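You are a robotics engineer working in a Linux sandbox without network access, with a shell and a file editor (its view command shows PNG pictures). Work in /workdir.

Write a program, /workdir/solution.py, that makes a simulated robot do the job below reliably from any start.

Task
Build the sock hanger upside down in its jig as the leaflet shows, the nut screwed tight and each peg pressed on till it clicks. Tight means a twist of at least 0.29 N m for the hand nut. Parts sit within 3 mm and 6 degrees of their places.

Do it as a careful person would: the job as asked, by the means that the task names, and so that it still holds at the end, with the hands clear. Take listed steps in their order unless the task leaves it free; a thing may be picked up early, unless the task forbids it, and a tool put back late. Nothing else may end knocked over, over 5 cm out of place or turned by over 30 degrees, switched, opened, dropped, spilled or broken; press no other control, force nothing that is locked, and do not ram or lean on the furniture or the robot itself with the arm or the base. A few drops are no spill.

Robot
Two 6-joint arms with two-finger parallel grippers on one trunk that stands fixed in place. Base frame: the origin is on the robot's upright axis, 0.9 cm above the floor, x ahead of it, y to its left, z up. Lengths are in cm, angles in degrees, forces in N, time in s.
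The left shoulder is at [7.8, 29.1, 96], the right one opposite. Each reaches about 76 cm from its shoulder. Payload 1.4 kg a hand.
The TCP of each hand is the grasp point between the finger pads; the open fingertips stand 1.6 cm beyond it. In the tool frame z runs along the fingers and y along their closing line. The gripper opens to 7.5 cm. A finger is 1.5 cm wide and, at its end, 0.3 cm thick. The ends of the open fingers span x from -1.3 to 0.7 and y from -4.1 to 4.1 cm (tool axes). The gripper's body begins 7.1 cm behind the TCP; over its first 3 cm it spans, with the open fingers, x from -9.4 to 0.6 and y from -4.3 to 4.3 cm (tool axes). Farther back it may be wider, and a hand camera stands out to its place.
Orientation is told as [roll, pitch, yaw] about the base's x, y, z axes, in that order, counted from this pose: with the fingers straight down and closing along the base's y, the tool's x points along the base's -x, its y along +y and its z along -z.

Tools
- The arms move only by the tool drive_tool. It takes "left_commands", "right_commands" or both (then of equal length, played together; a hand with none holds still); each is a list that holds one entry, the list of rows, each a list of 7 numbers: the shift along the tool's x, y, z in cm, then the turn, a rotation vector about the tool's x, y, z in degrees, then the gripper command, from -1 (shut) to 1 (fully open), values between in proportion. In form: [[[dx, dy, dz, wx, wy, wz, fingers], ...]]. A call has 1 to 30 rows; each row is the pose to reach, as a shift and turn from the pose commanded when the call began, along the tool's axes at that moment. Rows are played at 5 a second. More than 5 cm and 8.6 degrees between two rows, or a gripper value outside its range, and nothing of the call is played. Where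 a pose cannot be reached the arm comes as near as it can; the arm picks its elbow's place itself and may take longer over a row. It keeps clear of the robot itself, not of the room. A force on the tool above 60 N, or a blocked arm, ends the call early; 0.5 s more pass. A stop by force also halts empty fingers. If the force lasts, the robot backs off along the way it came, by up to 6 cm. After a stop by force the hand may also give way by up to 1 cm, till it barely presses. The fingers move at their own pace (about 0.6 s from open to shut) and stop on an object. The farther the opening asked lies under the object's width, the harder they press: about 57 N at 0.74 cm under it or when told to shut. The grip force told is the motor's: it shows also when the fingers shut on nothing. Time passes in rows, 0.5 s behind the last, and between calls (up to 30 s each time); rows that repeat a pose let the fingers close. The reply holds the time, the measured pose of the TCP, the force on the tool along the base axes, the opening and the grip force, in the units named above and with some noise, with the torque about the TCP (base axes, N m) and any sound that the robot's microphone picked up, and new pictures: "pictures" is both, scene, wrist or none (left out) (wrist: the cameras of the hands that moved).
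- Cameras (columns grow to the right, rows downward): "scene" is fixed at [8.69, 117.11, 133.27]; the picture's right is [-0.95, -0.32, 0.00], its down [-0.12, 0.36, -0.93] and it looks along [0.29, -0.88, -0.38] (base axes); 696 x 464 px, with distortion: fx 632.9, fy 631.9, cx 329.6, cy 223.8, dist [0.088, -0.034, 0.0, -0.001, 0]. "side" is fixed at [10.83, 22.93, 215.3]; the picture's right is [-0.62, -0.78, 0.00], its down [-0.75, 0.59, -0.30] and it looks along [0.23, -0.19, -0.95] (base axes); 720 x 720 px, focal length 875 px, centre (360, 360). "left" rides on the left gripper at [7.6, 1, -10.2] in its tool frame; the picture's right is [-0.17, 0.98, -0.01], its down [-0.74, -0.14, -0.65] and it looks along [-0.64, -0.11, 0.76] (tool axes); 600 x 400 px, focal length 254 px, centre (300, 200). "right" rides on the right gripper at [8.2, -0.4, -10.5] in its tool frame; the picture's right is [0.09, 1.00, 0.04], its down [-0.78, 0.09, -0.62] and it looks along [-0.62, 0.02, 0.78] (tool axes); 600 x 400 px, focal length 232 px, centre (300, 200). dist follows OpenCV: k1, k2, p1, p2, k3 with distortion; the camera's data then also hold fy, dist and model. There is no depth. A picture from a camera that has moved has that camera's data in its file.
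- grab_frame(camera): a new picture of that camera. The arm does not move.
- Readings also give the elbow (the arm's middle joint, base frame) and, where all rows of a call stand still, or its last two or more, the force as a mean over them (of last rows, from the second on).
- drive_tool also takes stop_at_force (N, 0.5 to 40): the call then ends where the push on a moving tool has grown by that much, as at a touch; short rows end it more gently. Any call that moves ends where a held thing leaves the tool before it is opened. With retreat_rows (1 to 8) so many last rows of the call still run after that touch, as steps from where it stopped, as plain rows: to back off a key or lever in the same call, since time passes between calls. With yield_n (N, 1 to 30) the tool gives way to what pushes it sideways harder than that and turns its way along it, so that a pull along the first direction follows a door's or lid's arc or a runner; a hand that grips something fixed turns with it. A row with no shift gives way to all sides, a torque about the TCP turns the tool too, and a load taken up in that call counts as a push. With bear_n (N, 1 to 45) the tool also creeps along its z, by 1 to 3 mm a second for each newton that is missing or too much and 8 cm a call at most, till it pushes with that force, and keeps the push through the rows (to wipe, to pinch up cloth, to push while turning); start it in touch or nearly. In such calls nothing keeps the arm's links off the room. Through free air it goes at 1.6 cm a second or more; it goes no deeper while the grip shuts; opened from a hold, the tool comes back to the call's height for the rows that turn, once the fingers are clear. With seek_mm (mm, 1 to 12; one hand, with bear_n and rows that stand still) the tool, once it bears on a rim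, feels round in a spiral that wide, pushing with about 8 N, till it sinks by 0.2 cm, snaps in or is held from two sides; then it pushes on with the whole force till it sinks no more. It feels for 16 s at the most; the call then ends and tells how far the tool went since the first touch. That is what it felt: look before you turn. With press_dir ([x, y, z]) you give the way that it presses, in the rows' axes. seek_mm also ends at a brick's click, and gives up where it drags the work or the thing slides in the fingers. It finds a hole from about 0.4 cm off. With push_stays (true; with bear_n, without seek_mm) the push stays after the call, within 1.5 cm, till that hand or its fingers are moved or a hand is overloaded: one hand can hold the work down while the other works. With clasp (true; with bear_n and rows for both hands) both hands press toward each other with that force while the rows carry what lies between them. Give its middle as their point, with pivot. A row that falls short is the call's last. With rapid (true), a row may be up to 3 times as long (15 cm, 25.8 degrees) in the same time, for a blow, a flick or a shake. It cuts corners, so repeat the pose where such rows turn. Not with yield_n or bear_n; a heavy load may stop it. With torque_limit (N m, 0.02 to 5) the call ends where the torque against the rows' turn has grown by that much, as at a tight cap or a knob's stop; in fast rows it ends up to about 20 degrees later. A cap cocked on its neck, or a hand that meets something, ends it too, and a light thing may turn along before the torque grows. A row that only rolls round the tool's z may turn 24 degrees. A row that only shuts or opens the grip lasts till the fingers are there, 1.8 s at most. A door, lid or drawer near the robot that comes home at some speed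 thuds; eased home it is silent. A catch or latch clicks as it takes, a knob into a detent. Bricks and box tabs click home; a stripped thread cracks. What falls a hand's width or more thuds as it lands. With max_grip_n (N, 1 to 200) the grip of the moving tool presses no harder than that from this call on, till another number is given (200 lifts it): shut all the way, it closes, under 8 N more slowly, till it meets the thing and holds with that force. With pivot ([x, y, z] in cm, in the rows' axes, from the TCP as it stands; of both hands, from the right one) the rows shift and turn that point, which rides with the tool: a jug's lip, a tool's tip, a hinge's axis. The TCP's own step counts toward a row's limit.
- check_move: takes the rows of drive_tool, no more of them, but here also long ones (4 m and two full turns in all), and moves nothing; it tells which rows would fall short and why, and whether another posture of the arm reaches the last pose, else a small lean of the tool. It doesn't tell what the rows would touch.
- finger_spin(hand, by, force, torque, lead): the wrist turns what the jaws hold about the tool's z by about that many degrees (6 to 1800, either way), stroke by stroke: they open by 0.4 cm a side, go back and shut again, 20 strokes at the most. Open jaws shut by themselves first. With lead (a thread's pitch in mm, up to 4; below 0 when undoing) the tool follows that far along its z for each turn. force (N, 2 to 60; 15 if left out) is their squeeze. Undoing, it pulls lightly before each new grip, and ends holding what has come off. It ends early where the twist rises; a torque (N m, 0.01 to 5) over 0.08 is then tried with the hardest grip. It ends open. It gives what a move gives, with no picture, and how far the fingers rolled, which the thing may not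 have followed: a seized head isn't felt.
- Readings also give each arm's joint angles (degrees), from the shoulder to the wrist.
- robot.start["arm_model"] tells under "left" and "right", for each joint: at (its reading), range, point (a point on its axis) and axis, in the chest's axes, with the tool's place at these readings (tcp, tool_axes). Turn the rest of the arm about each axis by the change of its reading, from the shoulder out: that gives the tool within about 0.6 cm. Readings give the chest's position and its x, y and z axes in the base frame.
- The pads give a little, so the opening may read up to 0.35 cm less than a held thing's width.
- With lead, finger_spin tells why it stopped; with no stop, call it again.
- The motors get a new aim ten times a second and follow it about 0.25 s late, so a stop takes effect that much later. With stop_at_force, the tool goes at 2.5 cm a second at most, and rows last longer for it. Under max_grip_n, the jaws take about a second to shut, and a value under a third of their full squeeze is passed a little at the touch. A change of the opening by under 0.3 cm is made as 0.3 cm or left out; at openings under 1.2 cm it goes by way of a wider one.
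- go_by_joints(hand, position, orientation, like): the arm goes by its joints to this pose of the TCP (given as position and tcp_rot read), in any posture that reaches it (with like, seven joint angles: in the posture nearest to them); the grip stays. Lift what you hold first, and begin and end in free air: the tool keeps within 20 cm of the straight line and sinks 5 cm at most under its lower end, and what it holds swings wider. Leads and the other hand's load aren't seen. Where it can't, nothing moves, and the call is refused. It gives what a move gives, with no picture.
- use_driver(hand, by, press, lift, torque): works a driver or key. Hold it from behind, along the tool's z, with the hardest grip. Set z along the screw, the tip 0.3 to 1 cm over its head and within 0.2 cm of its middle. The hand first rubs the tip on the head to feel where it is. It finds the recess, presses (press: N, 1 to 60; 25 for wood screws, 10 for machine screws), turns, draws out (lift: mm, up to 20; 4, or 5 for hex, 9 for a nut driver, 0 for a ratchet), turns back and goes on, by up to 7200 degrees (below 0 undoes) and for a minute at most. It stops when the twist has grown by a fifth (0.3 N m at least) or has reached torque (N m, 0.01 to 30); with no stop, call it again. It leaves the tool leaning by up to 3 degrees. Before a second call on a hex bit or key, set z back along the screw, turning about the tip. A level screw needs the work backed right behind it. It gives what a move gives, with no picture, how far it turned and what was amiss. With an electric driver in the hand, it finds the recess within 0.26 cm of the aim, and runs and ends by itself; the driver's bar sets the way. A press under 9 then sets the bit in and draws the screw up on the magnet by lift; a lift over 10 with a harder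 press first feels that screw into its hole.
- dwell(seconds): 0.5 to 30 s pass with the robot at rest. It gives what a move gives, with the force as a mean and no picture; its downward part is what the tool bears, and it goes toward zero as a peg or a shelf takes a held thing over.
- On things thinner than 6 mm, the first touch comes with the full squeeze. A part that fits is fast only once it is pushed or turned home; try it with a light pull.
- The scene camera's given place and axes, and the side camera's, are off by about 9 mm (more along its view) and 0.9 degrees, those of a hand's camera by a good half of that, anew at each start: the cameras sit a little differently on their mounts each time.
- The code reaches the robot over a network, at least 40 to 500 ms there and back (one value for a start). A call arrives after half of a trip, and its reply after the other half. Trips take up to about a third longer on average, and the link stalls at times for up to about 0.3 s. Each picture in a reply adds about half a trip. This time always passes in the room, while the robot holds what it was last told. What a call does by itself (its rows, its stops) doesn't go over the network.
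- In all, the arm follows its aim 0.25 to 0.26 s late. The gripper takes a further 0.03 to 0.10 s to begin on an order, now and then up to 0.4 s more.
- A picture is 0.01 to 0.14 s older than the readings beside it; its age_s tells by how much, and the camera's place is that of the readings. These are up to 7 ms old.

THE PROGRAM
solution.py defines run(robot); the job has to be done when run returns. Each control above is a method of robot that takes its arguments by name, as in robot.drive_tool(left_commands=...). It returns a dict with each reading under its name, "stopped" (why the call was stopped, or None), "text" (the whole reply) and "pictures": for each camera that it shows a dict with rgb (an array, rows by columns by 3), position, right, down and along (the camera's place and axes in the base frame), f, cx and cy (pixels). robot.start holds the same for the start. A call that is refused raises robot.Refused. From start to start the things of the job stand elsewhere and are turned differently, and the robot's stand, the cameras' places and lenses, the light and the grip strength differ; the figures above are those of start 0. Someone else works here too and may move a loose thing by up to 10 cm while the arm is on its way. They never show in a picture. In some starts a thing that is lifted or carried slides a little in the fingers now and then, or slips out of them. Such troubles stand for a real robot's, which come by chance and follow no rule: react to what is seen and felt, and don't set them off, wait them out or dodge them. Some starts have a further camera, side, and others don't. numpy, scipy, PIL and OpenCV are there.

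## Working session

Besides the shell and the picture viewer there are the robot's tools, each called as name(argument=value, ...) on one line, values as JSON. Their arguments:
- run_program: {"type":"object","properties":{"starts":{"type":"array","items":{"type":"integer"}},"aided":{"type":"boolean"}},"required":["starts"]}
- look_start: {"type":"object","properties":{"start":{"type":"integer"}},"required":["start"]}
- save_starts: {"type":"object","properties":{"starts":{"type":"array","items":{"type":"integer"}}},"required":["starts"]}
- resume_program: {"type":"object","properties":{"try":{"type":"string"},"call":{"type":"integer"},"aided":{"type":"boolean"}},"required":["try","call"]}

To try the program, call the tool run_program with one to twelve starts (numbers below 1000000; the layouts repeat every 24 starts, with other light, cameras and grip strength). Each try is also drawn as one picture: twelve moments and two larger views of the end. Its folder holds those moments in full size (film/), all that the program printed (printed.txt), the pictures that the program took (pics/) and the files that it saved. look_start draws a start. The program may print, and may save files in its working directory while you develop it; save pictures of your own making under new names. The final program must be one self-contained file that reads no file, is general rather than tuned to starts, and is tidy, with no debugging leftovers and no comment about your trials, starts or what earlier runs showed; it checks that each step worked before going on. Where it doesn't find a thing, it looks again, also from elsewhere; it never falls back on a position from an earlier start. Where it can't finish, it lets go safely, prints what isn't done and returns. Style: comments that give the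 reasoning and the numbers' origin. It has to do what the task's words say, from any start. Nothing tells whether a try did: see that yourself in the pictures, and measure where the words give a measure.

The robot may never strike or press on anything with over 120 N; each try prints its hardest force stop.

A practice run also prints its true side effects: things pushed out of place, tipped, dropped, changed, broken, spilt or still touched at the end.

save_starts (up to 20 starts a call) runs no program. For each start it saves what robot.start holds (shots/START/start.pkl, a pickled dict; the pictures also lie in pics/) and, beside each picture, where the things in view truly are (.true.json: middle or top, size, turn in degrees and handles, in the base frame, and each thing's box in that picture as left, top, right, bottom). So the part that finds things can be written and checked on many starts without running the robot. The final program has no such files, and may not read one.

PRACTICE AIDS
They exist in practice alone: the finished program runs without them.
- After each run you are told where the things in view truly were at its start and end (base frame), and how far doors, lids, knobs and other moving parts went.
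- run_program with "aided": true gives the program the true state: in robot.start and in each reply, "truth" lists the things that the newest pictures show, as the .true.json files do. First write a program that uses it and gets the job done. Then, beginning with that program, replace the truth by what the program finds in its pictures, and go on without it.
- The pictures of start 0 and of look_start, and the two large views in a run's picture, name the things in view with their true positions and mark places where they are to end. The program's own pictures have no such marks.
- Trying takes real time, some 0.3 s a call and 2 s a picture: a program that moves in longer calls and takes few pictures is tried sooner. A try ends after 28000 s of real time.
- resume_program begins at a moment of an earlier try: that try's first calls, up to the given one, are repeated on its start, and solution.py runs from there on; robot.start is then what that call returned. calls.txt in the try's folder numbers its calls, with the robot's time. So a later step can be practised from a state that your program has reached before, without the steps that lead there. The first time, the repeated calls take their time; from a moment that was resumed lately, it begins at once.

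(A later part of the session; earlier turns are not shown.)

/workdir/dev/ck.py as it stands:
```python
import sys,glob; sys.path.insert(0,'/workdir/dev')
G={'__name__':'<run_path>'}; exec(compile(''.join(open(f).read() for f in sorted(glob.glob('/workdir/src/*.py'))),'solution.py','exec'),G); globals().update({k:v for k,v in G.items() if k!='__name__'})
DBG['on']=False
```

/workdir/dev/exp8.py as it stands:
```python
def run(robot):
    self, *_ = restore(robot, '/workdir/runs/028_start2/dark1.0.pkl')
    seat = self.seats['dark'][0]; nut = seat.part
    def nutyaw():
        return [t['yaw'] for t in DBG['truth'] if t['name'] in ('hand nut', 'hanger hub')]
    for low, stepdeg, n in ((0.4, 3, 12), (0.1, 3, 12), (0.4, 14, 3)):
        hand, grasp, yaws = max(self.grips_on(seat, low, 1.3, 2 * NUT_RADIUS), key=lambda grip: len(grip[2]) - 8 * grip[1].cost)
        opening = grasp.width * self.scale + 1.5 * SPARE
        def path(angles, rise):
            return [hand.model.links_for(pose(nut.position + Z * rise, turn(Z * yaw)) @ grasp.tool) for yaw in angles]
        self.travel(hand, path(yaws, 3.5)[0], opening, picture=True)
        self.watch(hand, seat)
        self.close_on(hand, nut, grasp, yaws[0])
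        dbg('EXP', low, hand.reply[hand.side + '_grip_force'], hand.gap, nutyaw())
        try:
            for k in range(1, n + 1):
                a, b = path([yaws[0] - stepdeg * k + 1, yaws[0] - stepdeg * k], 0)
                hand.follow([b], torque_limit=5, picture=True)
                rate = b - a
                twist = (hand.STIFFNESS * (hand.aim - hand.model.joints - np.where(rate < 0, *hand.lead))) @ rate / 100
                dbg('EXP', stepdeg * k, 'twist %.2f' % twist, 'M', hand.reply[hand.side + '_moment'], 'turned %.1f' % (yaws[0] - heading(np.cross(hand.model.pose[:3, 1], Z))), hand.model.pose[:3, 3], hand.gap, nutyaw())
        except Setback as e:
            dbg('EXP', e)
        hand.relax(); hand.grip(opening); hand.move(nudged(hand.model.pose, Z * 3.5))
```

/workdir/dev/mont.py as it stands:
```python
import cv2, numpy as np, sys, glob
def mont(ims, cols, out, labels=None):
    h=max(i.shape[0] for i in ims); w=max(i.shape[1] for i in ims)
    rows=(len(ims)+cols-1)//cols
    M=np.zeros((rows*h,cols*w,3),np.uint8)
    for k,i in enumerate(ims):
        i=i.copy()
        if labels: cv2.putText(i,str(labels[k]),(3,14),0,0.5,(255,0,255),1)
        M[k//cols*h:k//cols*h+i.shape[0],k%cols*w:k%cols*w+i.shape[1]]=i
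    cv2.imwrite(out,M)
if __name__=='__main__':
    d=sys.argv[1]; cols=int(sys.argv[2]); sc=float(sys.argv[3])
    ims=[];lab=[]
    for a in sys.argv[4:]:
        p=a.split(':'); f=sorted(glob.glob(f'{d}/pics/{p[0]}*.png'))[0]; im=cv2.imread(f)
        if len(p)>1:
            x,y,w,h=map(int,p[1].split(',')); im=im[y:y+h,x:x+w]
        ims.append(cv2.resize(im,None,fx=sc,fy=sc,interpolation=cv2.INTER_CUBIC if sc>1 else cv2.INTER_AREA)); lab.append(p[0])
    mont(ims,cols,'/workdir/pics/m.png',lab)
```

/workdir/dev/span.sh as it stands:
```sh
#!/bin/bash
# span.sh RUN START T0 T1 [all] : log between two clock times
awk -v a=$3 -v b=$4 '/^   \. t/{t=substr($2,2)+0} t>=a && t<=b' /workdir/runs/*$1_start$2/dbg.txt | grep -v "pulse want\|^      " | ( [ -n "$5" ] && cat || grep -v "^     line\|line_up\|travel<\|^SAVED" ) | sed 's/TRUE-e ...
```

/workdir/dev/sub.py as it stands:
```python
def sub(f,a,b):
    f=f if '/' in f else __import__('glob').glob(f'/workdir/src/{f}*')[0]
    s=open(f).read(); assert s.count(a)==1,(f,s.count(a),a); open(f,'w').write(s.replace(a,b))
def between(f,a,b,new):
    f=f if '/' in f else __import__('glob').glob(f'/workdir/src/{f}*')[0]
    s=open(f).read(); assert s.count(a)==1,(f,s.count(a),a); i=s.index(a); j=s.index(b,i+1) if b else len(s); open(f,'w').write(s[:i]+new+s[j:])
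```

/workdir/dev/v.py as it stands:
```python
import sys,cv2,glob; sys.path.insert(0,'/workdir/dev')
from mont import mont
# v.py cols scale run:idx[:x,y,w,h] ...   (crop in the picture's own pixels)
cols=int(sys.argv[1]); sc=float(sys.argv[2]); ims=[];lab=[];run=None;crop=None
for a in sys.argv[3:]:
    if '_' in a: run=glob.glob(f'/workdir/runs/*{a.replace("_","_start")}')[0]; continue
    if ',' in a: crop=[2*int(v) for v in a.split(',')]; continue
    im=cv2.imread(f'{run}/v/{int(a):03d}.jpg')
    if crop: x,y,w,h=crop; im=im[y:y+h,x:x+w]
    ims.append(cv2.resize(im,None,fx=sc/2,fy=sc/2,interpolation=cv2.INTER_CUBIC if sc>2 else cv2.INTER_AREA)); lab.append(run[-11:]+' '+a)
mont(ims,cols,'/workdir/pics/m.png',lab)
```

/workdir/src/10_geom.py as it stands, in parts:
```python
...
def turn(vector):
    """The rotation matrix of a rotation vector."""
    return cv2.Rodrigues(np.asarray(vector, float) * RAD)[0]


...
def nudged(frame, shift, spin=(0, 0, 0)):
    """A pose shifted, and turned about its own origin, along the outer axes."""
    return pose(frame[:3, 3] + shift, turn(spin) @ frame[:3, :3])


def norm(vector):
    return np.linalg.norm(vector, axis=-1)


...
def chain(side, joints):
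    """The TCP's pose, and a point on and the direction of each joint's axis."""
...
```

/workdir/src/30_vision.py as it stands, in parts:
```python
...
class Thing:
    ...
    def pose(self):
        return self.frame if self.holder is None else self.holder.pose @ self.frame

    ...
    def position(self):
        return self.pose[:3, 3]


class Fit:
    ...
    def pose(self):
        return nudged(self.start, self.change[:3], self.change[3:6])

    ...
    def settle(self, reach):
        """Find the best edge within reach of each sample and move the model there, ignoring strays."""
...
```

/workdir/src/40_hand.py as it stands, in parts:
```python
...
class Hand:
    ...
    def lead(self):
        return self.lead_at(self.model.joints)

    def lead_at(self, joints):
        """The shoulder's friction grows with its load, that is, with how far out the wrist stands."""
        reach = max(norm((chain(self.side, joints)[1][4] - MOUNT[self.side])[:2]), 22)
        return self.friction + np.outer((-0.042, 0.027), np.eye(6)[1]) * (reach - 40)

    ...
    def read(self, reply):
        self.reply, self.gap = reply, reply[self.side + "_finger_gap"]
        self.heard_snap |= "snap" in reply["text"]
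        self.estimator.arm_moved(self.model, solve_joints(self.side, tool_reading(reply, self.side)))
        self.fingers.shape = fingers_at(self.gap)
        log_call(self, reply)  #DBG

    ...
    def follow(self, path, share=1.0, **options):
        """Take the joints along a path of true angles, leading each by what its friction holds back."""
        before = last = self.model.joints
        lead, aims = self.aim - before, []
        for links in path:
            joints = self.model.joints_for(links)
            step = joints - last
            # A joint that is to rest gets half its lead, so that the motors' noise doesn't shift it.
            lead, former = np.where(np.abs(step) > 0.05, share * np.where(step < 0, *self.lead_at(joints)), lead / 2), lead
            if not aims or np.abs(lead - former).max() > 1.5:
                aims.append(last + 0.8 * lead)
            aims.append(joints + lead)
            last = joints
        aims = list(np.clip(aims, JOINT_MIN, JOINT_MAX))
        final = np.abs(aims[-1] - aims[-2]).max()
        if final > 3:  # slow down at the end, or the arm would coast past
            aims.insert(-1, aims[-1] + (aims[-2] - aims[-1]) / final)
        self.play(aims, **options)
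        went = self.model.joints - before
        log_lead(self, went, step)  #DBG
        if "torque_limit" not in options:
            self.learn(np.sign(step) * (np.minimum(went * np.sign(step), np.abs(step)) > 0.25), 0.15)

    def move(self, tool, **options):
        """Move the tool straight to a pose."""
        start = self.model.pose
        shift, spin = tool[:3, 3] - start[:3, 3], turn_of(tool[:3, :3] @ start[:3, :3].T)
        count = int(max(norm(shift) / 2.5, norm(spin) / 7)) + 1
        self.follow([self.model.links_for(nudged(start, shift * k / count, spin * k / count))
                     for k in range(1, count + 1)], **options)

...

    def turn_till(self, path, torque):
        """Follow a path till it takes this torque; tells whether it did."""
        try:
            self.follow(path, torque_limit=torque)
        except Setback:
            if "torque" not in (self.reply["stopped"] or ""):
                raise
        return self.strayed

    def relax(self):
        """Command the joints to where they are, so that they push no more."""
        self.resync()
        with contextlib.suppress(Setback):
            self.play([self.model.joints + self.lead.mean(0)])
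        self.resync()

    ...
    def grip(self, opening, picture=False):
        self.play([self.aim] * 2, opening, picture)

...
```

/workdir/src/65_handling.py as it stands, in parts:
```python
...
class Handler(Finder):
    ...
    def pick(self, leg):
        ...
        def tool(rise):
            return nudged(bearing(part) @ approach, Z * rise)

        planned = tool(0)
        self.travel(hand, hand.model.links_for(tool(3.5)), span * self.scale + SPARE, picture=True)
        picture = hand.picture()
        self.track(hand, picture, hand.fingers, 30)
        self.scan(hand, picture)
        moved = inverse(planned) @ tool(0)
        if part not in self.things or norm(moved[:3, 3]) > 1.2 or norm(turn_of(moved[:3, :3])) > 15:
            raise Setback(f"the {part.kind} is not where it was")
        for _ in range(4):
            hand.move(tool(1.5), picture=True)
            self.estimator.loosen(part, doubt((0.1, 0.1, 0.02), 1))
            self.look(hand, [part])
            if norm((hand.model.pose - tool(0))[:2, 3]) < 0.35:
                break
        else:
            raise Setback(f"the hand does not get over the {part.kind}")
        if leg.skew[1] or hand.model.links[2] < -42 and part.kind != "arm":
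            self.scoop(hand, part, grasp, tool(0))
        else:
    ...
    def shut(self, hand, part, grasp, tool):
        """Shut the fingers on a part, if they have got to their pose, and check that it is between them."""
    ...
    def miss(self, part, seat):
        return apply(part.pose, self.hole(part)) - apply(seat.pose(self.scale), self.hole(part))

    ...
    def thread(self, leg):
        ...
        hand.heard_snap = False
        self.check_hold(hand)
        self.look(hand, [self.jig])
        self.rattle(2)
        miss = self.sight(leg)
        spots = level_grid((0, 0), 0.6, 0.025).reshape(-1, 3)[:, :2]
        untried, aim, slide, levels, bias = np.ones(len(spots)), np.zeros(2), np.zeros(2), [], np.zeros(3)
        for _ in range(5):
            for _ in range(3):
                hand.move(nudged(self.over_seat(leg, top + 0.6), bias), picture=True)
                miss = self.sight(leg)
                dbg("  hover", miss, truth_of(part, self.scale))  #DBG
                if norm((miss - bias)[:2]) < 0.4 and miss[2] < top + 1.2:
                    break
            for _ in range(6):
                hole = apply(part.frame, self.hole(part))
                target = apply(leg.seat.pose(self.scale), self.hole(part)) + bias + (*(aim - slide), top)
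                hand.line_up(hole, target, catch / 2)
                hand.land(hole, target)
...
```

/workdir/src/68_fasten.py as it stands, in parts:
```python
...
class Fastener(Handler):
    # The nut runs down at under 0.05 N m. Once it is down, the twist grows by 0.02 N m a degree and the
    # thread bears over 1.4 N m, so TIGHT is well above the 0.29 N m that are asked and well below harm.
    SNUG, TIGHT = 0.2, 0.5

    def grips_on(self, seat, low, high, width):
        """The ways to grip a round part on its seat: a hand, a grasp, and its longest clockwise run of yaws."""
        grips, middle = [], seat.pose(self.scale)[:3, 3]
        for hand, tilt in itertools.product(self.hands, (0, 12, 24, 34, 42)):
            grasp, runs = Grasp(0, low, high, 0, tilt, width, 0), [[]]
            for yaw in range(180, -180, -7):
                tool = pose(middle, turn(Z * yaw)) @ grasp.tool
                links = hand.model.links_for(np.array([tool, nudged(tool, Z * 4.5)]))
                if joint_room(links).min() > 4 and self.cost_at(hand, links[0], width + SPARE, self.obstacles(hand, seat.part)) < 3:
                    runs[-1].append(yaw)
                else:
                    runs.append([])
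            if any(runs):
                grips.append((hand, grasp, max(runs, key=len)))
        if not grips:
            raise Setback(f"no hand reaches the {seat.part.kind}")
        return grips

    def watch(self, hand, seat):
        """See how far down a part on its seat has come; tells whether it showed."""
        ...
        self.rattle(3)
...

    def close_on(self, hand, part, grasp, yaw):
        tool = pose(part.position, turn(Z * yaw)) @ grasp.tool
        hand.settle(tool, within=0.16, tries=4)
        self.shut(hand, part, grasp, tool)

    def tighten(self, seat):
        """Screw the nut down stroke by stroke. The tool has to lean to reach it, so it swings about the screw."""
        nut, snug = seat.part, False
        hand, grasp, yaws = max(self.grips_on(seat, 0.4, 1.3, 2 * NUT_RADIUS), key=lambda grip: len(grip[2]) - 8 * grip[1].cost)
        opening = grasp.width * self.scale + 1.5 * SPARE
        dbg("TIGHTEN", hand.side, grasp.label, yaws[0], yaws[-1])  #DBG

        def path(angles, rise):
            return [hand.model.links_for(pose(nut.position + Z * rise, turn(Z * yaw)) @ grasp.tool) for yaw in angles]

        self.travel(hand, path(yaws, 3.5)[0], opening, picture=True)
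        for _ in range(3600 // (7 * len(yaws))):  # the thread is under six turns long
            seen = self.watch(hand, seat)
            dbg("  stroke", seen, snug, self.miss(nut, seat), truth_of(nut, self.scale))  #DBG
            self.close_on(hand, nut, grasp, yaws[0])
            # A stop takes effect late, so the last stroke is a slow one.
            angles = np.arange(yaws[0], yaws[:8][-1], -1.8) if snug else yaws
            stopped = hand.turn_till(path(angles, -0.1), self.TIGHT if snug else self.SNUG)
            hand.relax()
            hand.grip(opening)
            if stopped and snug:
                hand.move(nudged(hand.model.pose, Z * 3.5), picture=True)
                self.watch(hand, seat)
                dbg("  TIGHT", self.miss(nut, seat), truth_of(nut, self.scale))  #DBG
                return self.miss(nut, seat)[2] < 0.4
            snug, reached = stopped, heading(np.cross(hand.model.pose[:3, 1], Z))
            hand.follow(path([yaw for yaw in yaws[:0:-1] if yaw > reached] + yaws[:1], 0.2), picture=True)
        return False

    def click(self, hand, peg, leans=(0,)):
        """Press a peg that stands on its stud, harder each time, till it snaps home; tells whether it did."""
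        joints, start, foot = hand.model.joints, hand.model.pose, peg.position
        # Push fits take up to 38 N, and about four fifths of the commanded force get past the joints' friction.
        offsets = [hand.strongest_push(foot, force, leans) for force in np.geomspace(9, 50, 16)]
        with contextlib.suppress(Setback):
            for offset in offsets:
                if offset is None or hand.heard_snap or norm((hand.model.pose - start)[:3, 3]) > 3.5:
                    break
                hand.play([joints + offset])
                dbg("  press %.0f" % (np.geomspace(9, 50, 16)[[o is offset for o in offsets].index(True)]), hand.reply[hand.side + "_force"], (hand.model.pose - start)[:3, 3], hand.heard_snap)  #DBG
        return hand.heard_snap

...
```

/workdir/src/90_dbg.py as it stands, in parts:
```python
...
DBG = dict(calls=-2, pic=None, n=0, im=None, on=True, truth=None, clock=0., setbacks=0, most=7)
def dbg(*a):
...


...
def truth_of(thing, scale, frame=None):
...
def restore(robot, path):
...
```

resume_program(try="028_start2", call=352, aided=true)

```text
start 2: the program crashed; ended at 795 s after 18 calls; force stops 0; side effects: none; picture: runs/030_start2/film.png
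truly, at the start (base frame, cm): hanger arm middle [56.2, 8.6, 75.4], turned -97.0 degrees; hanger arm middle [23.4, 19.0, 75.4], turned -70.0 degrees; hanger arm middle [42.6, 24.7, 75.4], turned -167.0 degrees; hanger arm middle [36.9, 19.2, 75.4], turned -163.0 degrees; clamp disc middle [30.3, 26.6, 74.8], turned -9.0 degrees; swivel peg middle [39.8, -6.6, 76.1], turned -179.0 degrees; swivel peg middle [41.3, 13.0, 76.1], turned 177.0 degrees; swivel peg middle [29.1, -1.5, 76.1], turned -69.0 degrees; swivel peg middle [55.0, -25.4, 75.1], turned -11.0 degrees; swivel peg middle [38.0, -38.2, 75.1], turned 133.0 degrees; swivel peg middle [58.2, -33.8, 75.1], turned 7.0 degrees; swivel peg middle [46.4, -6.8, 76.1], turned -40.0 degrees; swivel peg middle [55.9, -11.4, 75.1], turned 15.0 degrees; hand nut middle [57.0, -2.4, 75.7], turned -128.0 degrees; swivel peg middle [23.6, 4.9, 75.1], turned -114.0 degrees; hanger hub middle [40.7, 3.3, 80.2], turned -85.0 degrees
truly, at the end (base frame, cm): hanger arm middle [34.1, 8.9, 82.8], turned 139.0 degrees; hanger arm middle [47.2, -2.4, 82.8], turned -41.0 degrees; hanger arm middle [46.3, 9.7, 82.8], turned 49.0 degrees; hanger arm middle [35.0, -3.3, 82.8], turned -131.0 degrees; clamp disc middle [40.6, 3.2, 83.3], turned 69.0 degrees; swivel peg middle [39.8, -6.6, 76.1], turned -179.0 degrees; swivel peg middle [41.3, 13.0, 76.1], turned 177.0 degrees; swivel peg middle [29.1, -1.5, 76.1], turned -69.0 degrees; swivel peg middle [55.0, -25.4, 75.1], turned -11.0 degrees; swivel peg middle [38.0, -38.2, 75.1], turned 133.0 degrees; swivel peg middle [58.2, -33.8, 75.1], turned 7.0 degrees; swivel peg middle [46.4, -6.8, 76.1], turned -40.0 degrees; swivel peg middle [55.9, -11.4, 75.1], turned 15.0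 degrees; hand nut middle [40.7, 3.2, 85.0], turned 67.0 degrees; swivel peg middle [23.6, 4.9, 75.1], turned -114.0 degrees; hanger hub middle [40.7, 3.2, 80.2], turned -86.0 degrees
Traceback (most recent call last):
  File "solution.py", line 2510, in run
    hand, grasp, yaws = max(self.grips_on(seat, low, 1.3, 2 * NUT_RADIUS), key=lambda grip: len(grip[2]) - 8 * grip[1].cost)
                            ~~~~~~~~~~~~~^^^^^^^^^^^^^^^^^^^^^^^^^^^^^^^^
  File "solution.py", line 2131, in grips_on
    raise Setback(f"no hand reaches the {seat.part.kind}")
<run_path>.Setback: no hand reaches the nut
```

```bash
cd /workdir && grep "EXP\|PICK\|SETBACK" runs/030*/dbg.txt | sed 's/  */ /g; s/\[ /[/g'
```

```text
EXP 0.4 57.9 2.45 [76.0, -84.0]
EXP 3 twist 0.40 M [-0.12, -0.23, 0.42] turned 1.4 [40.75 2.59 85.83] 2.45 [75.0, -86.0]
EXP 6 twist 0.73 M [-0.22, -0.58, 0.81] turned 2.0 [40.74 2.58 85.87] 2.45 [74.0, -86.0]
EXP 9 twist 1.05 M [0.07, -0.41, 1.17] turned 3.2 [40.86 2.63 85.89] 2.45 [74.0, -86.0]
EXP 12 twist 1.02 M [-0.01, 0.05, 1.27] turned 5.6 [40.73 2.51 85.88] 2.45 [73.0, -86.0]
EXP 15 twist 1.35 M [0.02, 0.19, 1.28] turned 8.1 [40.69 2.52 85.88] 2.45 [72.0, -86.0]
EXP 18 twist 1.11 M [-0.12, -0.16, 1.37] turned 11.0 [40.69 2.51 85.87] 2.45 [71.0, -86.0]
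EXP 21 twist 1.29 M [0.03, 0.02, 1.39] turned 13.9 [40.68 2.53 85.87] 2.45 [70.0, -86.0]
EXP 24 twist 1.28 M [-0.09, -0.03, 1.36] turned 17.1 [40.69 2.57 85.86] 2.45 [70.0, -86.0]
EXP 27 twist 1.31 M [0.07, 0.15, 1.34] turned 19.9 [40.69 2.59 85.84] 2.48 [69.0, -86.0]
EXP 30 twist 0.80 M [0.09, -0.2, 1.24] turned 23.5 [40.69 2.59 85.84] 2.48 [68.0, -86.0]
EXP 33 twist 1.26 M [0.01, 0.12, 1.18] turned 26.3 [40.67 2.66 85.79] 2.48 [68.0, -86.0]
EXP 36 twist 0.83 M [0.08, -0.21, 1.14] turned 29.8 [40.7 2.61 85.8 ] 2.45 [67.0, -86.0]
```

```bash
cd /workdir && cat > /tmp/t.py <<'EOF'
exec(open('/workdir/dev/ck.py').read())
for run in ('028_start1','028_start2','028_start4','028_start12','025_start3'):
    W,=restore(None,f'/workdir/runs/{run}/dark1.0.pkl')
    out=[];o6=[]
    for l in open(f'/workdir/runs/{run}/lead.txt'):
        s,*v=l.split(); j,lag,went,step=np.array(v,float).reshape(4,6)
        h=W.hands[s=='right']; tool,_,axes=chain(s,j)
        w=step@axes; 
        if w[2]<-1.5 and norm(w[:2])<0.15*abs(w[2]) and norm(tool[:2,3]-W.hub.position[:2])<2.5 and (went@axes)[2]<-8:
            rate=step/-w[2]
            tw=(h.STIFFNESS*(lag-np.where(rate<0,*h.lead_at(j))))*rate/100
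            out.append(tw.sum()); o6.append(tw[5]); last=rate
    print(run,'rate',last,'\n ',np.array(out),'\n ',np.array(o6))
EOF
python /tmp/t.py
```

```text
028_start1 rate [ 0.02  0.33 -0.62  0.71 -0.11  1.09] 
  [ 0.66  0.16 -0.96  0.24  0.45 -0.67 -0.33  0.02 -0.27 -0.86  1.19  0.13 -0.19  0.48  0.82 -0.04  0.38] 
  [0.08 0.12 0.14 0.13 0.1  0.09 0.11 0.09 0.11 0.07 0.14 0.11 0.06 0.07 0.15 0.09 0.11]
028_start2 rate [ 0.03 -0.17  0.25 -0.1   0.    1.03] 
  [ 0.43  0.15  0.21  0.33  0.15 -0.    0.33  0.13  0.04  0.12  0.46  1.66] 
  [0.15 0.13 0.09 0.16 0.17 0.08 0.15 0.16 0.08 0.12 0.26 1.45]
028_start4 rate [ 0.03 -0.18  0.27 -0.13  0.    1.03] 
  [0.   0.06 0.13 0.18 0.2  0.27 0.15 0.29 0.14] 
  [0.13 0.14 0.15 0.2  0.21 0.15 0.18 0.18 0.16]
028_start12 rate [ 0.18 -0.12  0.24 -0.32 -0.77  0.92] 
  [ 0.18 -0.64 -0.74 -0.03  1.74  1.03  0.7   0.38  0.29 -1.08 -0.47  0.94 -1.41 -0.62 -0.75  0.58  0.73] 
  [0.14 0.17 0.25 0.17 0.1  0.2  0.21 0.05 0.17 0.16 0.16 0.11 0.11 0.07 0.07 0.16 0.32]
025_start3 rate [ 0.03 -0.16  0.26 -0.1   0.    1.03] 
  [-0.07  0.06  0.17  0.26  0.37  0.14  0.21  0.2   0.38] 
  [0.11 0.11 0.13 0.17 0.2  0.12 0.18 0.13 0.19]
```

```bash
cd /workdir && cat > /tmp/e.py <<'EOF'
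exec(open('/workdir/dev/sub.py').read())
between('40','    def turn_till','    def relax','''    def turn_till(self, path, twist):
        """Turn clockwise step by step till it takes this twist (N cm); tells whether it did.

        Only the wrist's last joint is asked: the others' friction is far greater than the twist.
        """
        for links in path:
            self.follow([links])
            dbg("     twist %.0f" % (self.STIFFNESS * (self.aim - self.model.joints - self.lead[1]))[5])  #DBG
            if (self.STIFFNESS * (self.aim - self.model.joints - self.lead[1]))[5] > twist:
                return True
        return False

''')
sub('40','''        if "torque_limit" not in options:
''','''        if self.held or self.opening > 0:  # or else the fingers are at work, and that holds them back too
''')
between('68','    # The nut runs down','    def grips_on','''    # In N cm. While the nut runs down, the twist reads up to 25 too high; so this makes sure of the 29 that are
    # asked. Once the nut is down, a step of 14 degrees adds about 30, and the thread bears over 140.
    TIGHT = 58

''')
sub('68','nut, snug = seat.part, False','nut = seat.part')
between('68','        for _ in range(3600','    def click','''        for _ in range(10 * 360 // (7 * len(yaws))):  # the thread is about eight turns long
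            self.watch(hand, seat)
            dbg("  stroke", self.miss(nut, seat), truth_of(nut, self.scale))  #DBG
            tool = pose(nut.position, turn(Z * yaws[0])) @ grasp.tool
            hand.settle(tool, within=0.16)
            self.shut(hand, nut, grasp, tool)
            tight = hand.turn_till(path(yaws[2::2], -0.1), self.TIGHT)
            hand.relax()
            hand.grip(opening)
            if tight:
                hand.move(nudged(hand.model.pose, Z * 3.5), picture=True)
                self.watch(hand, seat)
                dbg("  TIGHT", self.miss(nut, seat), truth_of(nut, self.scale))  #DBG
                return self.miss(nut, seat)[2] < 0.4
            hand.follow(path(yaws[::-1], 0.2), picture=True)
        return False

''')
between('68','    def close_on','    def tighten','')
sub('65','''        for _ in range(4):
            hand.move(tool(1.5), picture=True)
''','''        for _ in range(3):
            hand.settle(tool(1.5), within=0.35)
''')
EOF
python /tmp/e.py; dev/span.sh 028 12 790 804 | cut -c1-170; dev/span.sh 028 12 880 892 | grep -v "^ \. " | cut -c1-170; dev/span.sh 028 12 2837 2870 | cut -c1-170; python dev/v.py 2 1.0 028_12 304 305 525 527
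```

```text
 . t794.4 r move<pick [48.88 -5.77 78.2 ] lag [0.1 1.9 0. -1. -1.3 1. ] F [0.9, 0.4, 3.1] gap 3.5 
 . t795.6 r move<pick [49.01 -5.91 76.8 ] lag [-0.3 1.9 0.2 -1.2 -1.3 0.7] F [-2.1, 0.1, 2.5] gap 3.5 
 at grasp err [-0.03 0.04 -0.04] T [-2.13 4.71 -0.01] tilt 93/96 foot [74.7, 76.7]
 . t796.9 r grip<shut<pick [49.12 -5.9 76.65] lag [-0.3 1.7 0.2 -0.8 -1.2 0.7] F [1.4, 1.3, 3.4] gap 0.0 
 gap 0.0
 . t798.2 r grip<shut<pick [49.12 -5.9 76.64] lag [-0.3 1.7 0.2 -0.8 -1.2 0.7] F [0.0, 0.4, 3.3] gap 2.99 
SETBACK the fingers have missed the peg
 . t799.0 r relax<recover<persist [49.11 -5.82 76.69] lag [-0.2 -0.2 -0.2 -0.2 -0. -0. ] F [3.8, 2.3, -0.2] gap 2.99 
 . t800.3 r grip<recover<persist [49.38 -5.59 76.72] lag [-0.3 -0.1 -0.2 0.7 -0.4 -0.1] F [5.0, 3.0, 0.9] gap 4.3 
 . t801.5 r move<recover [49.59 -5.5 80.51] lag [-0.4 -1.4 -2.1 2.4 -0.2 -0.7] F [-2.0, 0.8, -3.4] gap 4.3 
 at grasp err [-0.03 0.08 0.12] T [-1.7 4.58 -0.59] tilt 93/95 foot [74.7, 76.7]
 gap 0.0
SETBACK the fingers have missed the peg
PICK peg yellow right (2.85, -0.47, 180, 12) (-10, 0) [51.71 -7.13 76.51] cost 6.0 seat
 . t2837.0 r rake<<genexpr> [47.57 -8.55 81.02] lag [-0.3 -1.4 -0.8 1.6 1.1 0.6] F [0.9, 1.0, -3.2] gap 0.0 
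 RAKED T [-2.33 -5.57 0.02] tilt 93/93 foot [74.7, 76.7] yaw before 173.14980286102613
PICK peg yellow right (0.8, -0.55, 0, 44) (0, 0) [44.94 -8.44 75.7 ] cost 12.5 relay
 . t2845.8 r move<pick [44.56 -8.56 78.05] lag [0.3 1.5 0.8 -1.8 -1.1 -0.8] F [1.3, 0.0, 3.4] gap 2.99 
 . t2847.0 r move<pick [44.91 -8.41 78.16] lag [0.5 0.7 -1.6 -1.4 -1.4 1.2] F [-5.8, -3.1, 0.9] gap 2.99 
 . t2848.3 r move<pick [44.42 -8.58 76.54] lag [0.3 1.7 0.4 -2. -0.9 1. ] F [0.6, -1.7, 7.2] gap 2.99 
 . t2849.4 r pulse<settle<pick [44.5 -8.6 76.58] lag [0.1 -0.1 -0.2 -1.1 -0.1 -0.4] F [0.4, 0.3, 1.4] gap 2.98 
 . t2850.5 r pulse<settle<pick [44.49 -8.57 76.58] lag [-0. -0.1 -0.3 -0.9 0.1 -0.6] F [-1.3, -0.1, 1.3] gap 2.98 
 . t2851.6 r pulse<settle<pick [44.77 -8.18 76.73] lag [-0.3 -0.1 -0.3 -0. 0. 0.1] F [-3.7, 0.3, -0.4] gap 2.99 
 . t2852.7 r pulse<settle<pick [44.91 -8.24 76.72] lag [-0.2 -0.1 -0.2 -0.3 0.2 -0.2] F [1.0, 0.2, 1.1] gap 2.99 
 at grasp err [-0.01 -0.04 0.03] T [-0.32 -0.8 0.07] tilt 93/92 foot [74.7, 76.7]
 . t2854.0 r grip<shut<pick [44.9 -8.22 76.72] lag [-0.2 -0.1 -0.2 -0.3 0.2 -0.2] F [0.7, -0.4, 0.1] gap 1.63 
 . t2855.4 r move<pick [45.17 -8.12 80.24] lag [-0. -2. -1.2 1.4 0.1 -0.1] F [-3.1, 0.1, -4.9] gap 1.63 
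 lifted gap 1.63 T [-0.37 -0.79 0.11] tilt 93/96 foot [78.1, 80.1]
 . t2863.0 r move<lay_down [38.74 21.64 75.75] lag [-0.3 1.7 0.8 -2.4 -1.1 0.8] F [0.7, 1.2, 4.1] gap 1.62 
 . t2864.3 r pulse<settle<lay_down [39.08 22.27 76.23] lag [-0.2 -0.3 -0.3 0.8 0.1 -0.2] F [5.8, 9.4, -1.3] gap 1.62 
 . t2865.2 r relax<let_go<lay_down [39.08 22.27 76.2 ] lag [-0.2 -0.3 -0.2 -0.3 0. -0.1] F [3.1, 5.1, -0.9] gap 1.62 
 . t2866.8 r grip<let_go<lay_down [39.03 22.27 76.19] lag [-0.2 -0.3 -0.3 -0.3 -0. -0. ] F [0.5, 0.0, 0.3] gap 2.92 
 . t2868.1 r move<let_go [39.23 22.61 80.38] lag [-0.1 -1.8 -1.6 1.9 -0. -0.1] F [-0.3, -0.6, -4.0] gap 2.92 
 laid True T [0.38 -0.52 -0.14] tilt 93/93 foot [73.6, 75.6]
PICK peg yellow left (2.85, -0.47, 0, -12) (0, 0) [38.6 21.99 74.87] cost 0.9 seat
```

View /workdir/pics/m.png

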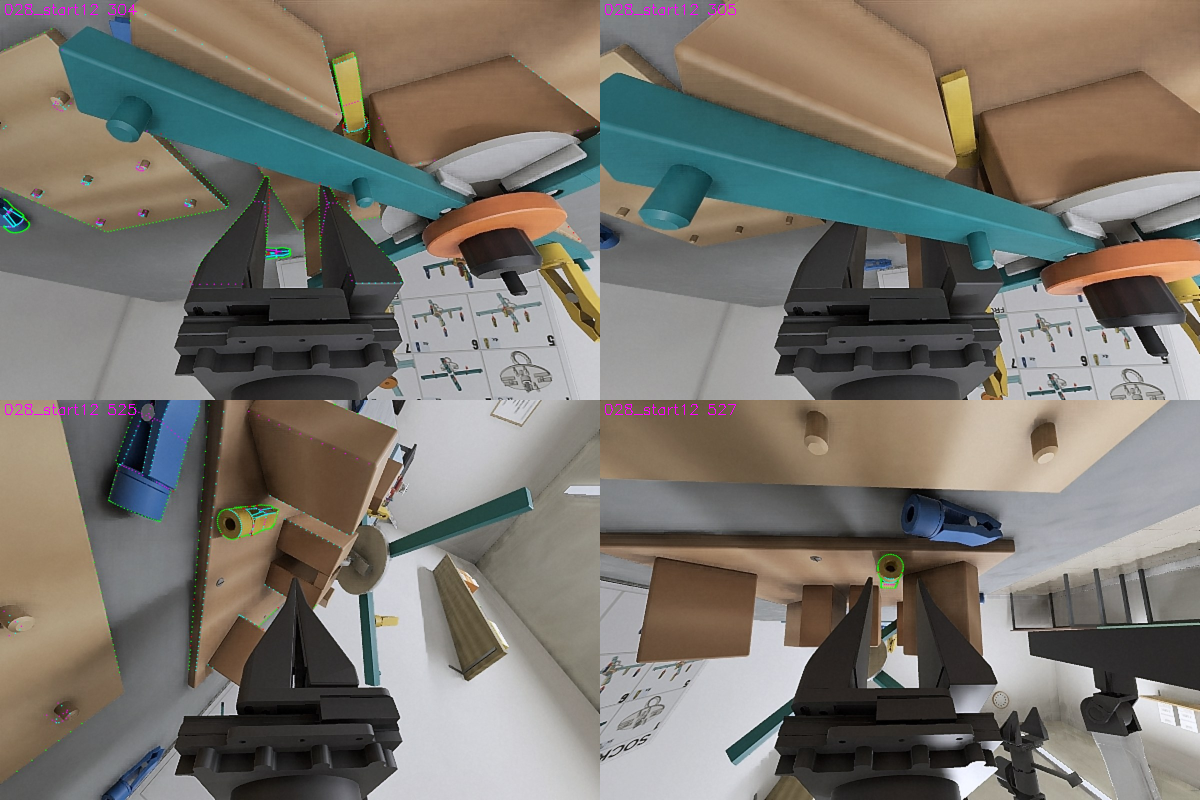

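```bash
cd /workdir && for r in 027 028; do awk '/^   \. t/{t=substr($2,2)+0} t<900 && /(review|prove) yellow \[ ?4[6-9]/ {print t, $0}' runs/${r}_start12/dbg.txt | grep -v " -1[0-9]\.\| -[234][0-9]\.\|w 0.00" | sed 's/  */ /g' | cut -c1-120; done; dev/span.sh 028 12 900 990 all | cut -c1-190 | grep -v pulse | head -24;  dev/span.sh 028 12 2802 2838 all | cut -c1-190 | grep -v pulse
```

```text
37.3 prove yellow [49.8 -6.8 75.15] sup 0.94 shown 0.55 out 49 sur 2.4
37.3 prove yellow [49.46 -6.64 75.57] sup 0.94 shown 0.68 out 64 sur 1.4
37.3 review yellow [49.46 -6.61 75.61] w 0.12 [(0.9, 0.69), (0.66, 0.41)] trust 0.1 bias 0.00
37.3 review yellow [49.42 -6.6 75.65] w 0.11 [(0.76, 0.62), (0.66, 0.41)] trust 0.2 bias 0.03
37.3 review yellow [49.42 -6.52 75.58] w 0.20 [(0.85, 0.61), (0.78, 0.53)] trust 0.4 bias 0.06
37.3 review yellow [49.46 -6.39 75.64] w 0.22 [(0.79, 0.64), (0.74, 0.61)] trust 0.6 bias 0.07
37.3 review yellow [49.48 -6.37 75.6 ] w 0.17 [(0.88, 0.69), (0.88, 0.63)] trust 0.8 bias 0.08
37.3 review yellow [49.5 -6.35 75.6 ] w 0.03 [(0.87, 0.69), (0.95, 0.73)] trust 0.8 bias 0.09
63.7 review yellow [49.48 -6.28 75.5 ] w 0.77 [(0.8, 0.64), (0.68, 0.5)] trust 1.6 bias 0.09
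260.1 prove yellow [49.45 -6.27 75.55] sup 0.92 shown 1.00 out 358 sur 3.5
260.1 review yellow [49.48 -6.34 75.49] w 1.79 [(0.93, 0.69), (0.5, 0.25)] trust 1.8 bias 0.00
542.1 review yellow [49.81 -6.18 75.49] w 0.34 [(0.88, 0.65), (0.64, 0.46)] trust 0.3 bias 0.00
37.3 prove yellow [49.82 -6.74 75.02] sup 0.97 shown 0.55 out 50 sur 2.5
37.3 prove yellow [49.83 -6.71 75.59] sup 0.92 shown 0.80 out 79 sur 1.7
37.3 review yellow [49.85 -6.75 75.52] w 0.12 [(0.89, 0.76), (0.76, 0.54)] trust 0.1 bias 0.00
37.3 review yellow [49.85 -6.74 75.53] w 0.15 [(0.88, 0.58), (0.82, 0.45)] trust 0.3 bias 0.03
37.3 review yellow [49.9 -6.62 75.49] w 0.14 [(0.88, 0.54), (0.85, 0.59)] trust 0.4 bias 0.05
37.3 review yellow [49.8 -6.45 75.51] w 0.20 [(0.66, 0.45), (0.84, 0.75)] trust 0.6 bias 0.04
37.3 review yellow [49.65 -6.18 75.49] w 0.16 [(0.79, 0.62), (0.8, 0.51)] trust 0.8 bias 0.02
37.3 review yellow [49.63 -6.15 75.51] w 0.02 [(0.95, 0.71), (0.91, 0.67)] trust 0.8 bias 0.04
63 review yellow [49.66 -6.01 75.49] w 0.52 [(0.91, 0.62), (0.77, 0.47)] trust 1.3 bias 0.04
67.6 review yellow [49.62 -6.17 75.49] w 1.16 [(0.9, 0.62), (0.78, 0.48)] trust 2.0 bias 0.12
262.5 review yellow [49.49 -6.24 75.71] w 0.50 [(0.63, 0.57), (0.62, 0.47)] trust 2.0 bias 0.28
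667.4 review yellow [49.56 -6.25 75.72] w 0.53 [(0.88, 0.7), (0.6, 0.48)] trust 2.0 bias 0.30
792.7 review yellow [49.54 -6.21 75.71] w 0.07 [(0.0, 0.01), (0.0, 0.0)] trust 1.8 bias 0.30
792.7 prove yellow [47.67 -0.8 75.42] sup 0.92 shown 0.85 out 209 sur 1.2
792.7 review yellow [47.63 -0.8 75.48] w 0.59 [(0.94, 0.8), (0.8, 0.55)] trust 0.6 bias 0.00
804.3 review yellow [49.54 -6.21 75.71] w 0.02 [(0.0, 0.0), (0.0, 0.0)] trust 1.7 bias 0.30
804.3 review yellow [47.64 -0.8 75.47] w 0.44 [(0.89, 0.74), (0.82, 0.59)] trust 1.0 bias 0.15
823 review yellow [49.53 -6.21 75.71] w 0.30 [(0.67, 0.47), (0.5, 0.36)] trust 1.8 bias 0.30
829.6 review yellow [49.08 -6.07 76.27] w 0.30 [(0.67, 0.49), (0.52, 0.36)] trust 1.9 bias 0.30
879.9 review yellow [49.11 -6.08 76.29] w 0.10 [(0.35, 0.16), (0.14, 0.1)] trust 1.6 bias 0.30
879.9 prove yellow [47.61 -0.79 75.51] sup 0.95 shown 0.88 out 216 sur 1.1
879.9 review yellow [47.59 -0.79 75.54] w 1.03 [(0.95, 0.8), (0.79, 0.47)] trust 1.0 bias 0.00
893.5 review yellow [49.12 -6.08 76.29] w 0.42 [(0.43, 0.17), (0.36, 0.16)] trust 0.8 bias 0.30
893.5 prove yellow [47.61 -0.78 75.46] sup 0.95 shown 0.86 out 205 sur 1.2
893.5 review yellow [47.57 -0.78 75.53] w 0.96 [(0.97, 0.83), (0.75, 0.47)] trust 1.0 bias 0.00
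 . t900.0 r relax<recover<persist [48.87 -5.6 77.45] lag [-0.1 -0.2 -0. -0.2 -0. -0.1] F [4.2, 1.4, -0.3] gap 2.99 
 . t901.3 r grip<recover<persist [48.87 -5.61 77.45] lag [-0.1 -0.2 -0. -0.2 -0. -0.1] F [4.5, 3.8, -0.4] gap 4.3 
 . t902.6 r move<recover [48.89 -5.54 81.25] lag [-0.1 -1.6 -1.3 1.5 0. -1. ] F [0.8, 0.3, -3.1] gap 4.3 
 . t906.0 r travel<inspect [45.63 -6.68 87.81] lag [0.1 1.2 0.4 -1.2 1.1 -0.9] F [3.3, 2.3, 4.1] gap 7.5 
 . t910.3 r travel<inspect [47.62 -4.33 88.61] lag [0.3 -0.8 1.1 -1.7 1. -0.9] F [9.3, 4.4, 2.7] gap 7.5 
RAKE yellow [47.59 -0.74 75.51] cost 38.5 right tip [0.47 0.62 1.1 ] shift [-0. -7. 0.] [18. 59. 3. -12. 52. 33.]
 . t936.6 r travel<rake [47.78 -0.91 83.84] lag [0.1 3.5 0.9 -0.9 -4.7 -0.8] F [-3.2, -4.2, 9.1] gap 0.0 
 . t938.2 r move<settle [48.09 -0.44 83.66] lag [0.7 4.9 0.1 0.6 -9.8 -2.6] F [-12.5, -6.3, 16.0] gap 0.0 
 . t940.0 r move<settle [48.02 -0.46 83.64] lag [0.7 4.9 2. 3.4 -9.9 -2.5] F [-0.7, -3.8, 14.1] gap 0.0 
 . t941.7 r move<settle [48. -0.45 83.64] lag [0.6 4.9 1.9 3.5 -9.9 -2.6] F [-1.1, -4.1, 13.4] gap 0.0 
 . t943.4 r move<settle [48. -0.45 83.64] lag [0.6 4.9 1.9 3.5 -9.9 -2.6] F [-2.0, -4.4, 13.2] gap 0.0 
 . t948.4 r rake<<genexpr> [47.78 -8.42 81.01] lag [-0.3 -1.2 -0.5 1.7 1.2 0.5] F [4.7, 0.6, -3.6] gap 0.0 
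 RAKED T [-0.21 -0.79 0.25] tilt 93/95 foot [74.7, 76.7] yaw before 170.8288253468322
SAVED yellow3.0 clock 948.4
 . t954.2 r travel<inspect [49.71 -9.1 83.19] lag [-0. 1.3 1.1 -1.3 -1.1 0.8] F [1.2, 1.2, 3.1] gap 7.5 
 . t959.2 r travel<inspect [46.84 -12.18 90.99] lag [0.3 -2.5 1.2 0.6 1.1 -2.6] F [12.0, 3.5, 0.9] gap 7.5 
 . t961.5 r travel<inspect [48.96 -10.72 92.74] lag [0.3 -2.2 0.6 1.2 0.9 -1.5] F [16.7, 5.6, 3.5] gap 7.5 
 . t965.6 r travel<travel [34.58 -44.5 102.24] lag [-0.4 -1.4 0.9 -0.8 -0.9 1.2] F [7.8, -4.0, 5.1] gap 7.5 
 . t968.3 r travel<travel [15.61 -48.01 102.99] lag [-0.4 -1. 1.3 -1.5 -0.9 1.3] F [4.1, -3.4, 5.3] gap 7.5 
 . t969.1 r rest<travel<inspect [15.64 -47.99 103. ] lag [-0. 0.1 -0.1 0.1 -0.2 -0.2] F [2.2, -1.1, 0.4] gap 7.5 
 . t973.4 l travel<inspect [37.96 5.27 91.04] lag [-0.1 1.4 0.9 -1.7 0.6 0.6] F [0.0, 0.1, 3.5] gap 7.48 
 . t976.7 l travel<inspect [45.93 1.05 88.41] lag [0.4 1.1 1.2 -1.9 -0.8 0.8] F [0.7, -1.9, 3.8] gap 7.48 
 . t979.6 l travel<inspect [42.09 2.51 93.76] lag [-0.5 -2. 1.2 -1.6 0.9 -1.3] F [11.1, -6.8, 2.2] gap 7.48 
RAKE yellow [47.42 -0.86 75.69] cost 40.4 right tip [0.22 0.55 0.93] shift [3.5 -6.06 0. ] [18. 58. 4. -13. 52. 33.]
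 . t2802.7 l travel<inspect [42.91 1.76 87.05] lag [0.1 1.7 1.3 -1.4 0.1 0.7] F [0.5, -1.5, 5.3] gap 7.48 
RAKE yellow [47.6 -0.88 75.67] cost 37.4 right tip [0.47 0.62 0.96] shift [-0. -7. 0.] [18. 58. 3. -12. 52. 33.]
 . t2823.3 l travel<travel [16.53 47.67 102.62] lag [0.7 -1.2 1.3 1.2 -0.9 0.4] F [4.5, 4.2, 3.9] gap 7.48 
 . t2824.1 l rest<travel<rake [16.56 47.64 102.61] lag [0.2 -0.1 -0. -0. -0.1 0.1] F [-0.8, -0.2, -2.6] gap 7.48 
 . t2829.6 r travel<rake [47.21 -1.61 80.29] lag [-0.3 1.6 0.3 -1.3 0.5 0.3] F [0.2, -0.1, 4.2] gap 0.0 
 . t2831.1 r move<settle [47.41 -1.67 77.78] lag [-0.5 1.3 -1.9 -1.3 1.2 0.6] F [-9.2, -1.1, 4.6] gap 0.0 
 . t2837.0 r rake<<genexpr> [47.57 -8.55 81.02] lag [-0.3 -1.4 -0.8 1.6 1.1 0.6] F [0.9, 1.0, -3.2] gap 0.0 
 RAKED T [-2.33 -5.57 0.02] tilt 93/93 foot [74.7, 76.7] yaw before 173.14980286102613
SAVED yellow3.0 clock 2837.0
PICK peg yellow right (0.8, -0.55, 0, 44) (0, 0) [44.94 -8.44 75.7 ] cost 12.5 relay
```

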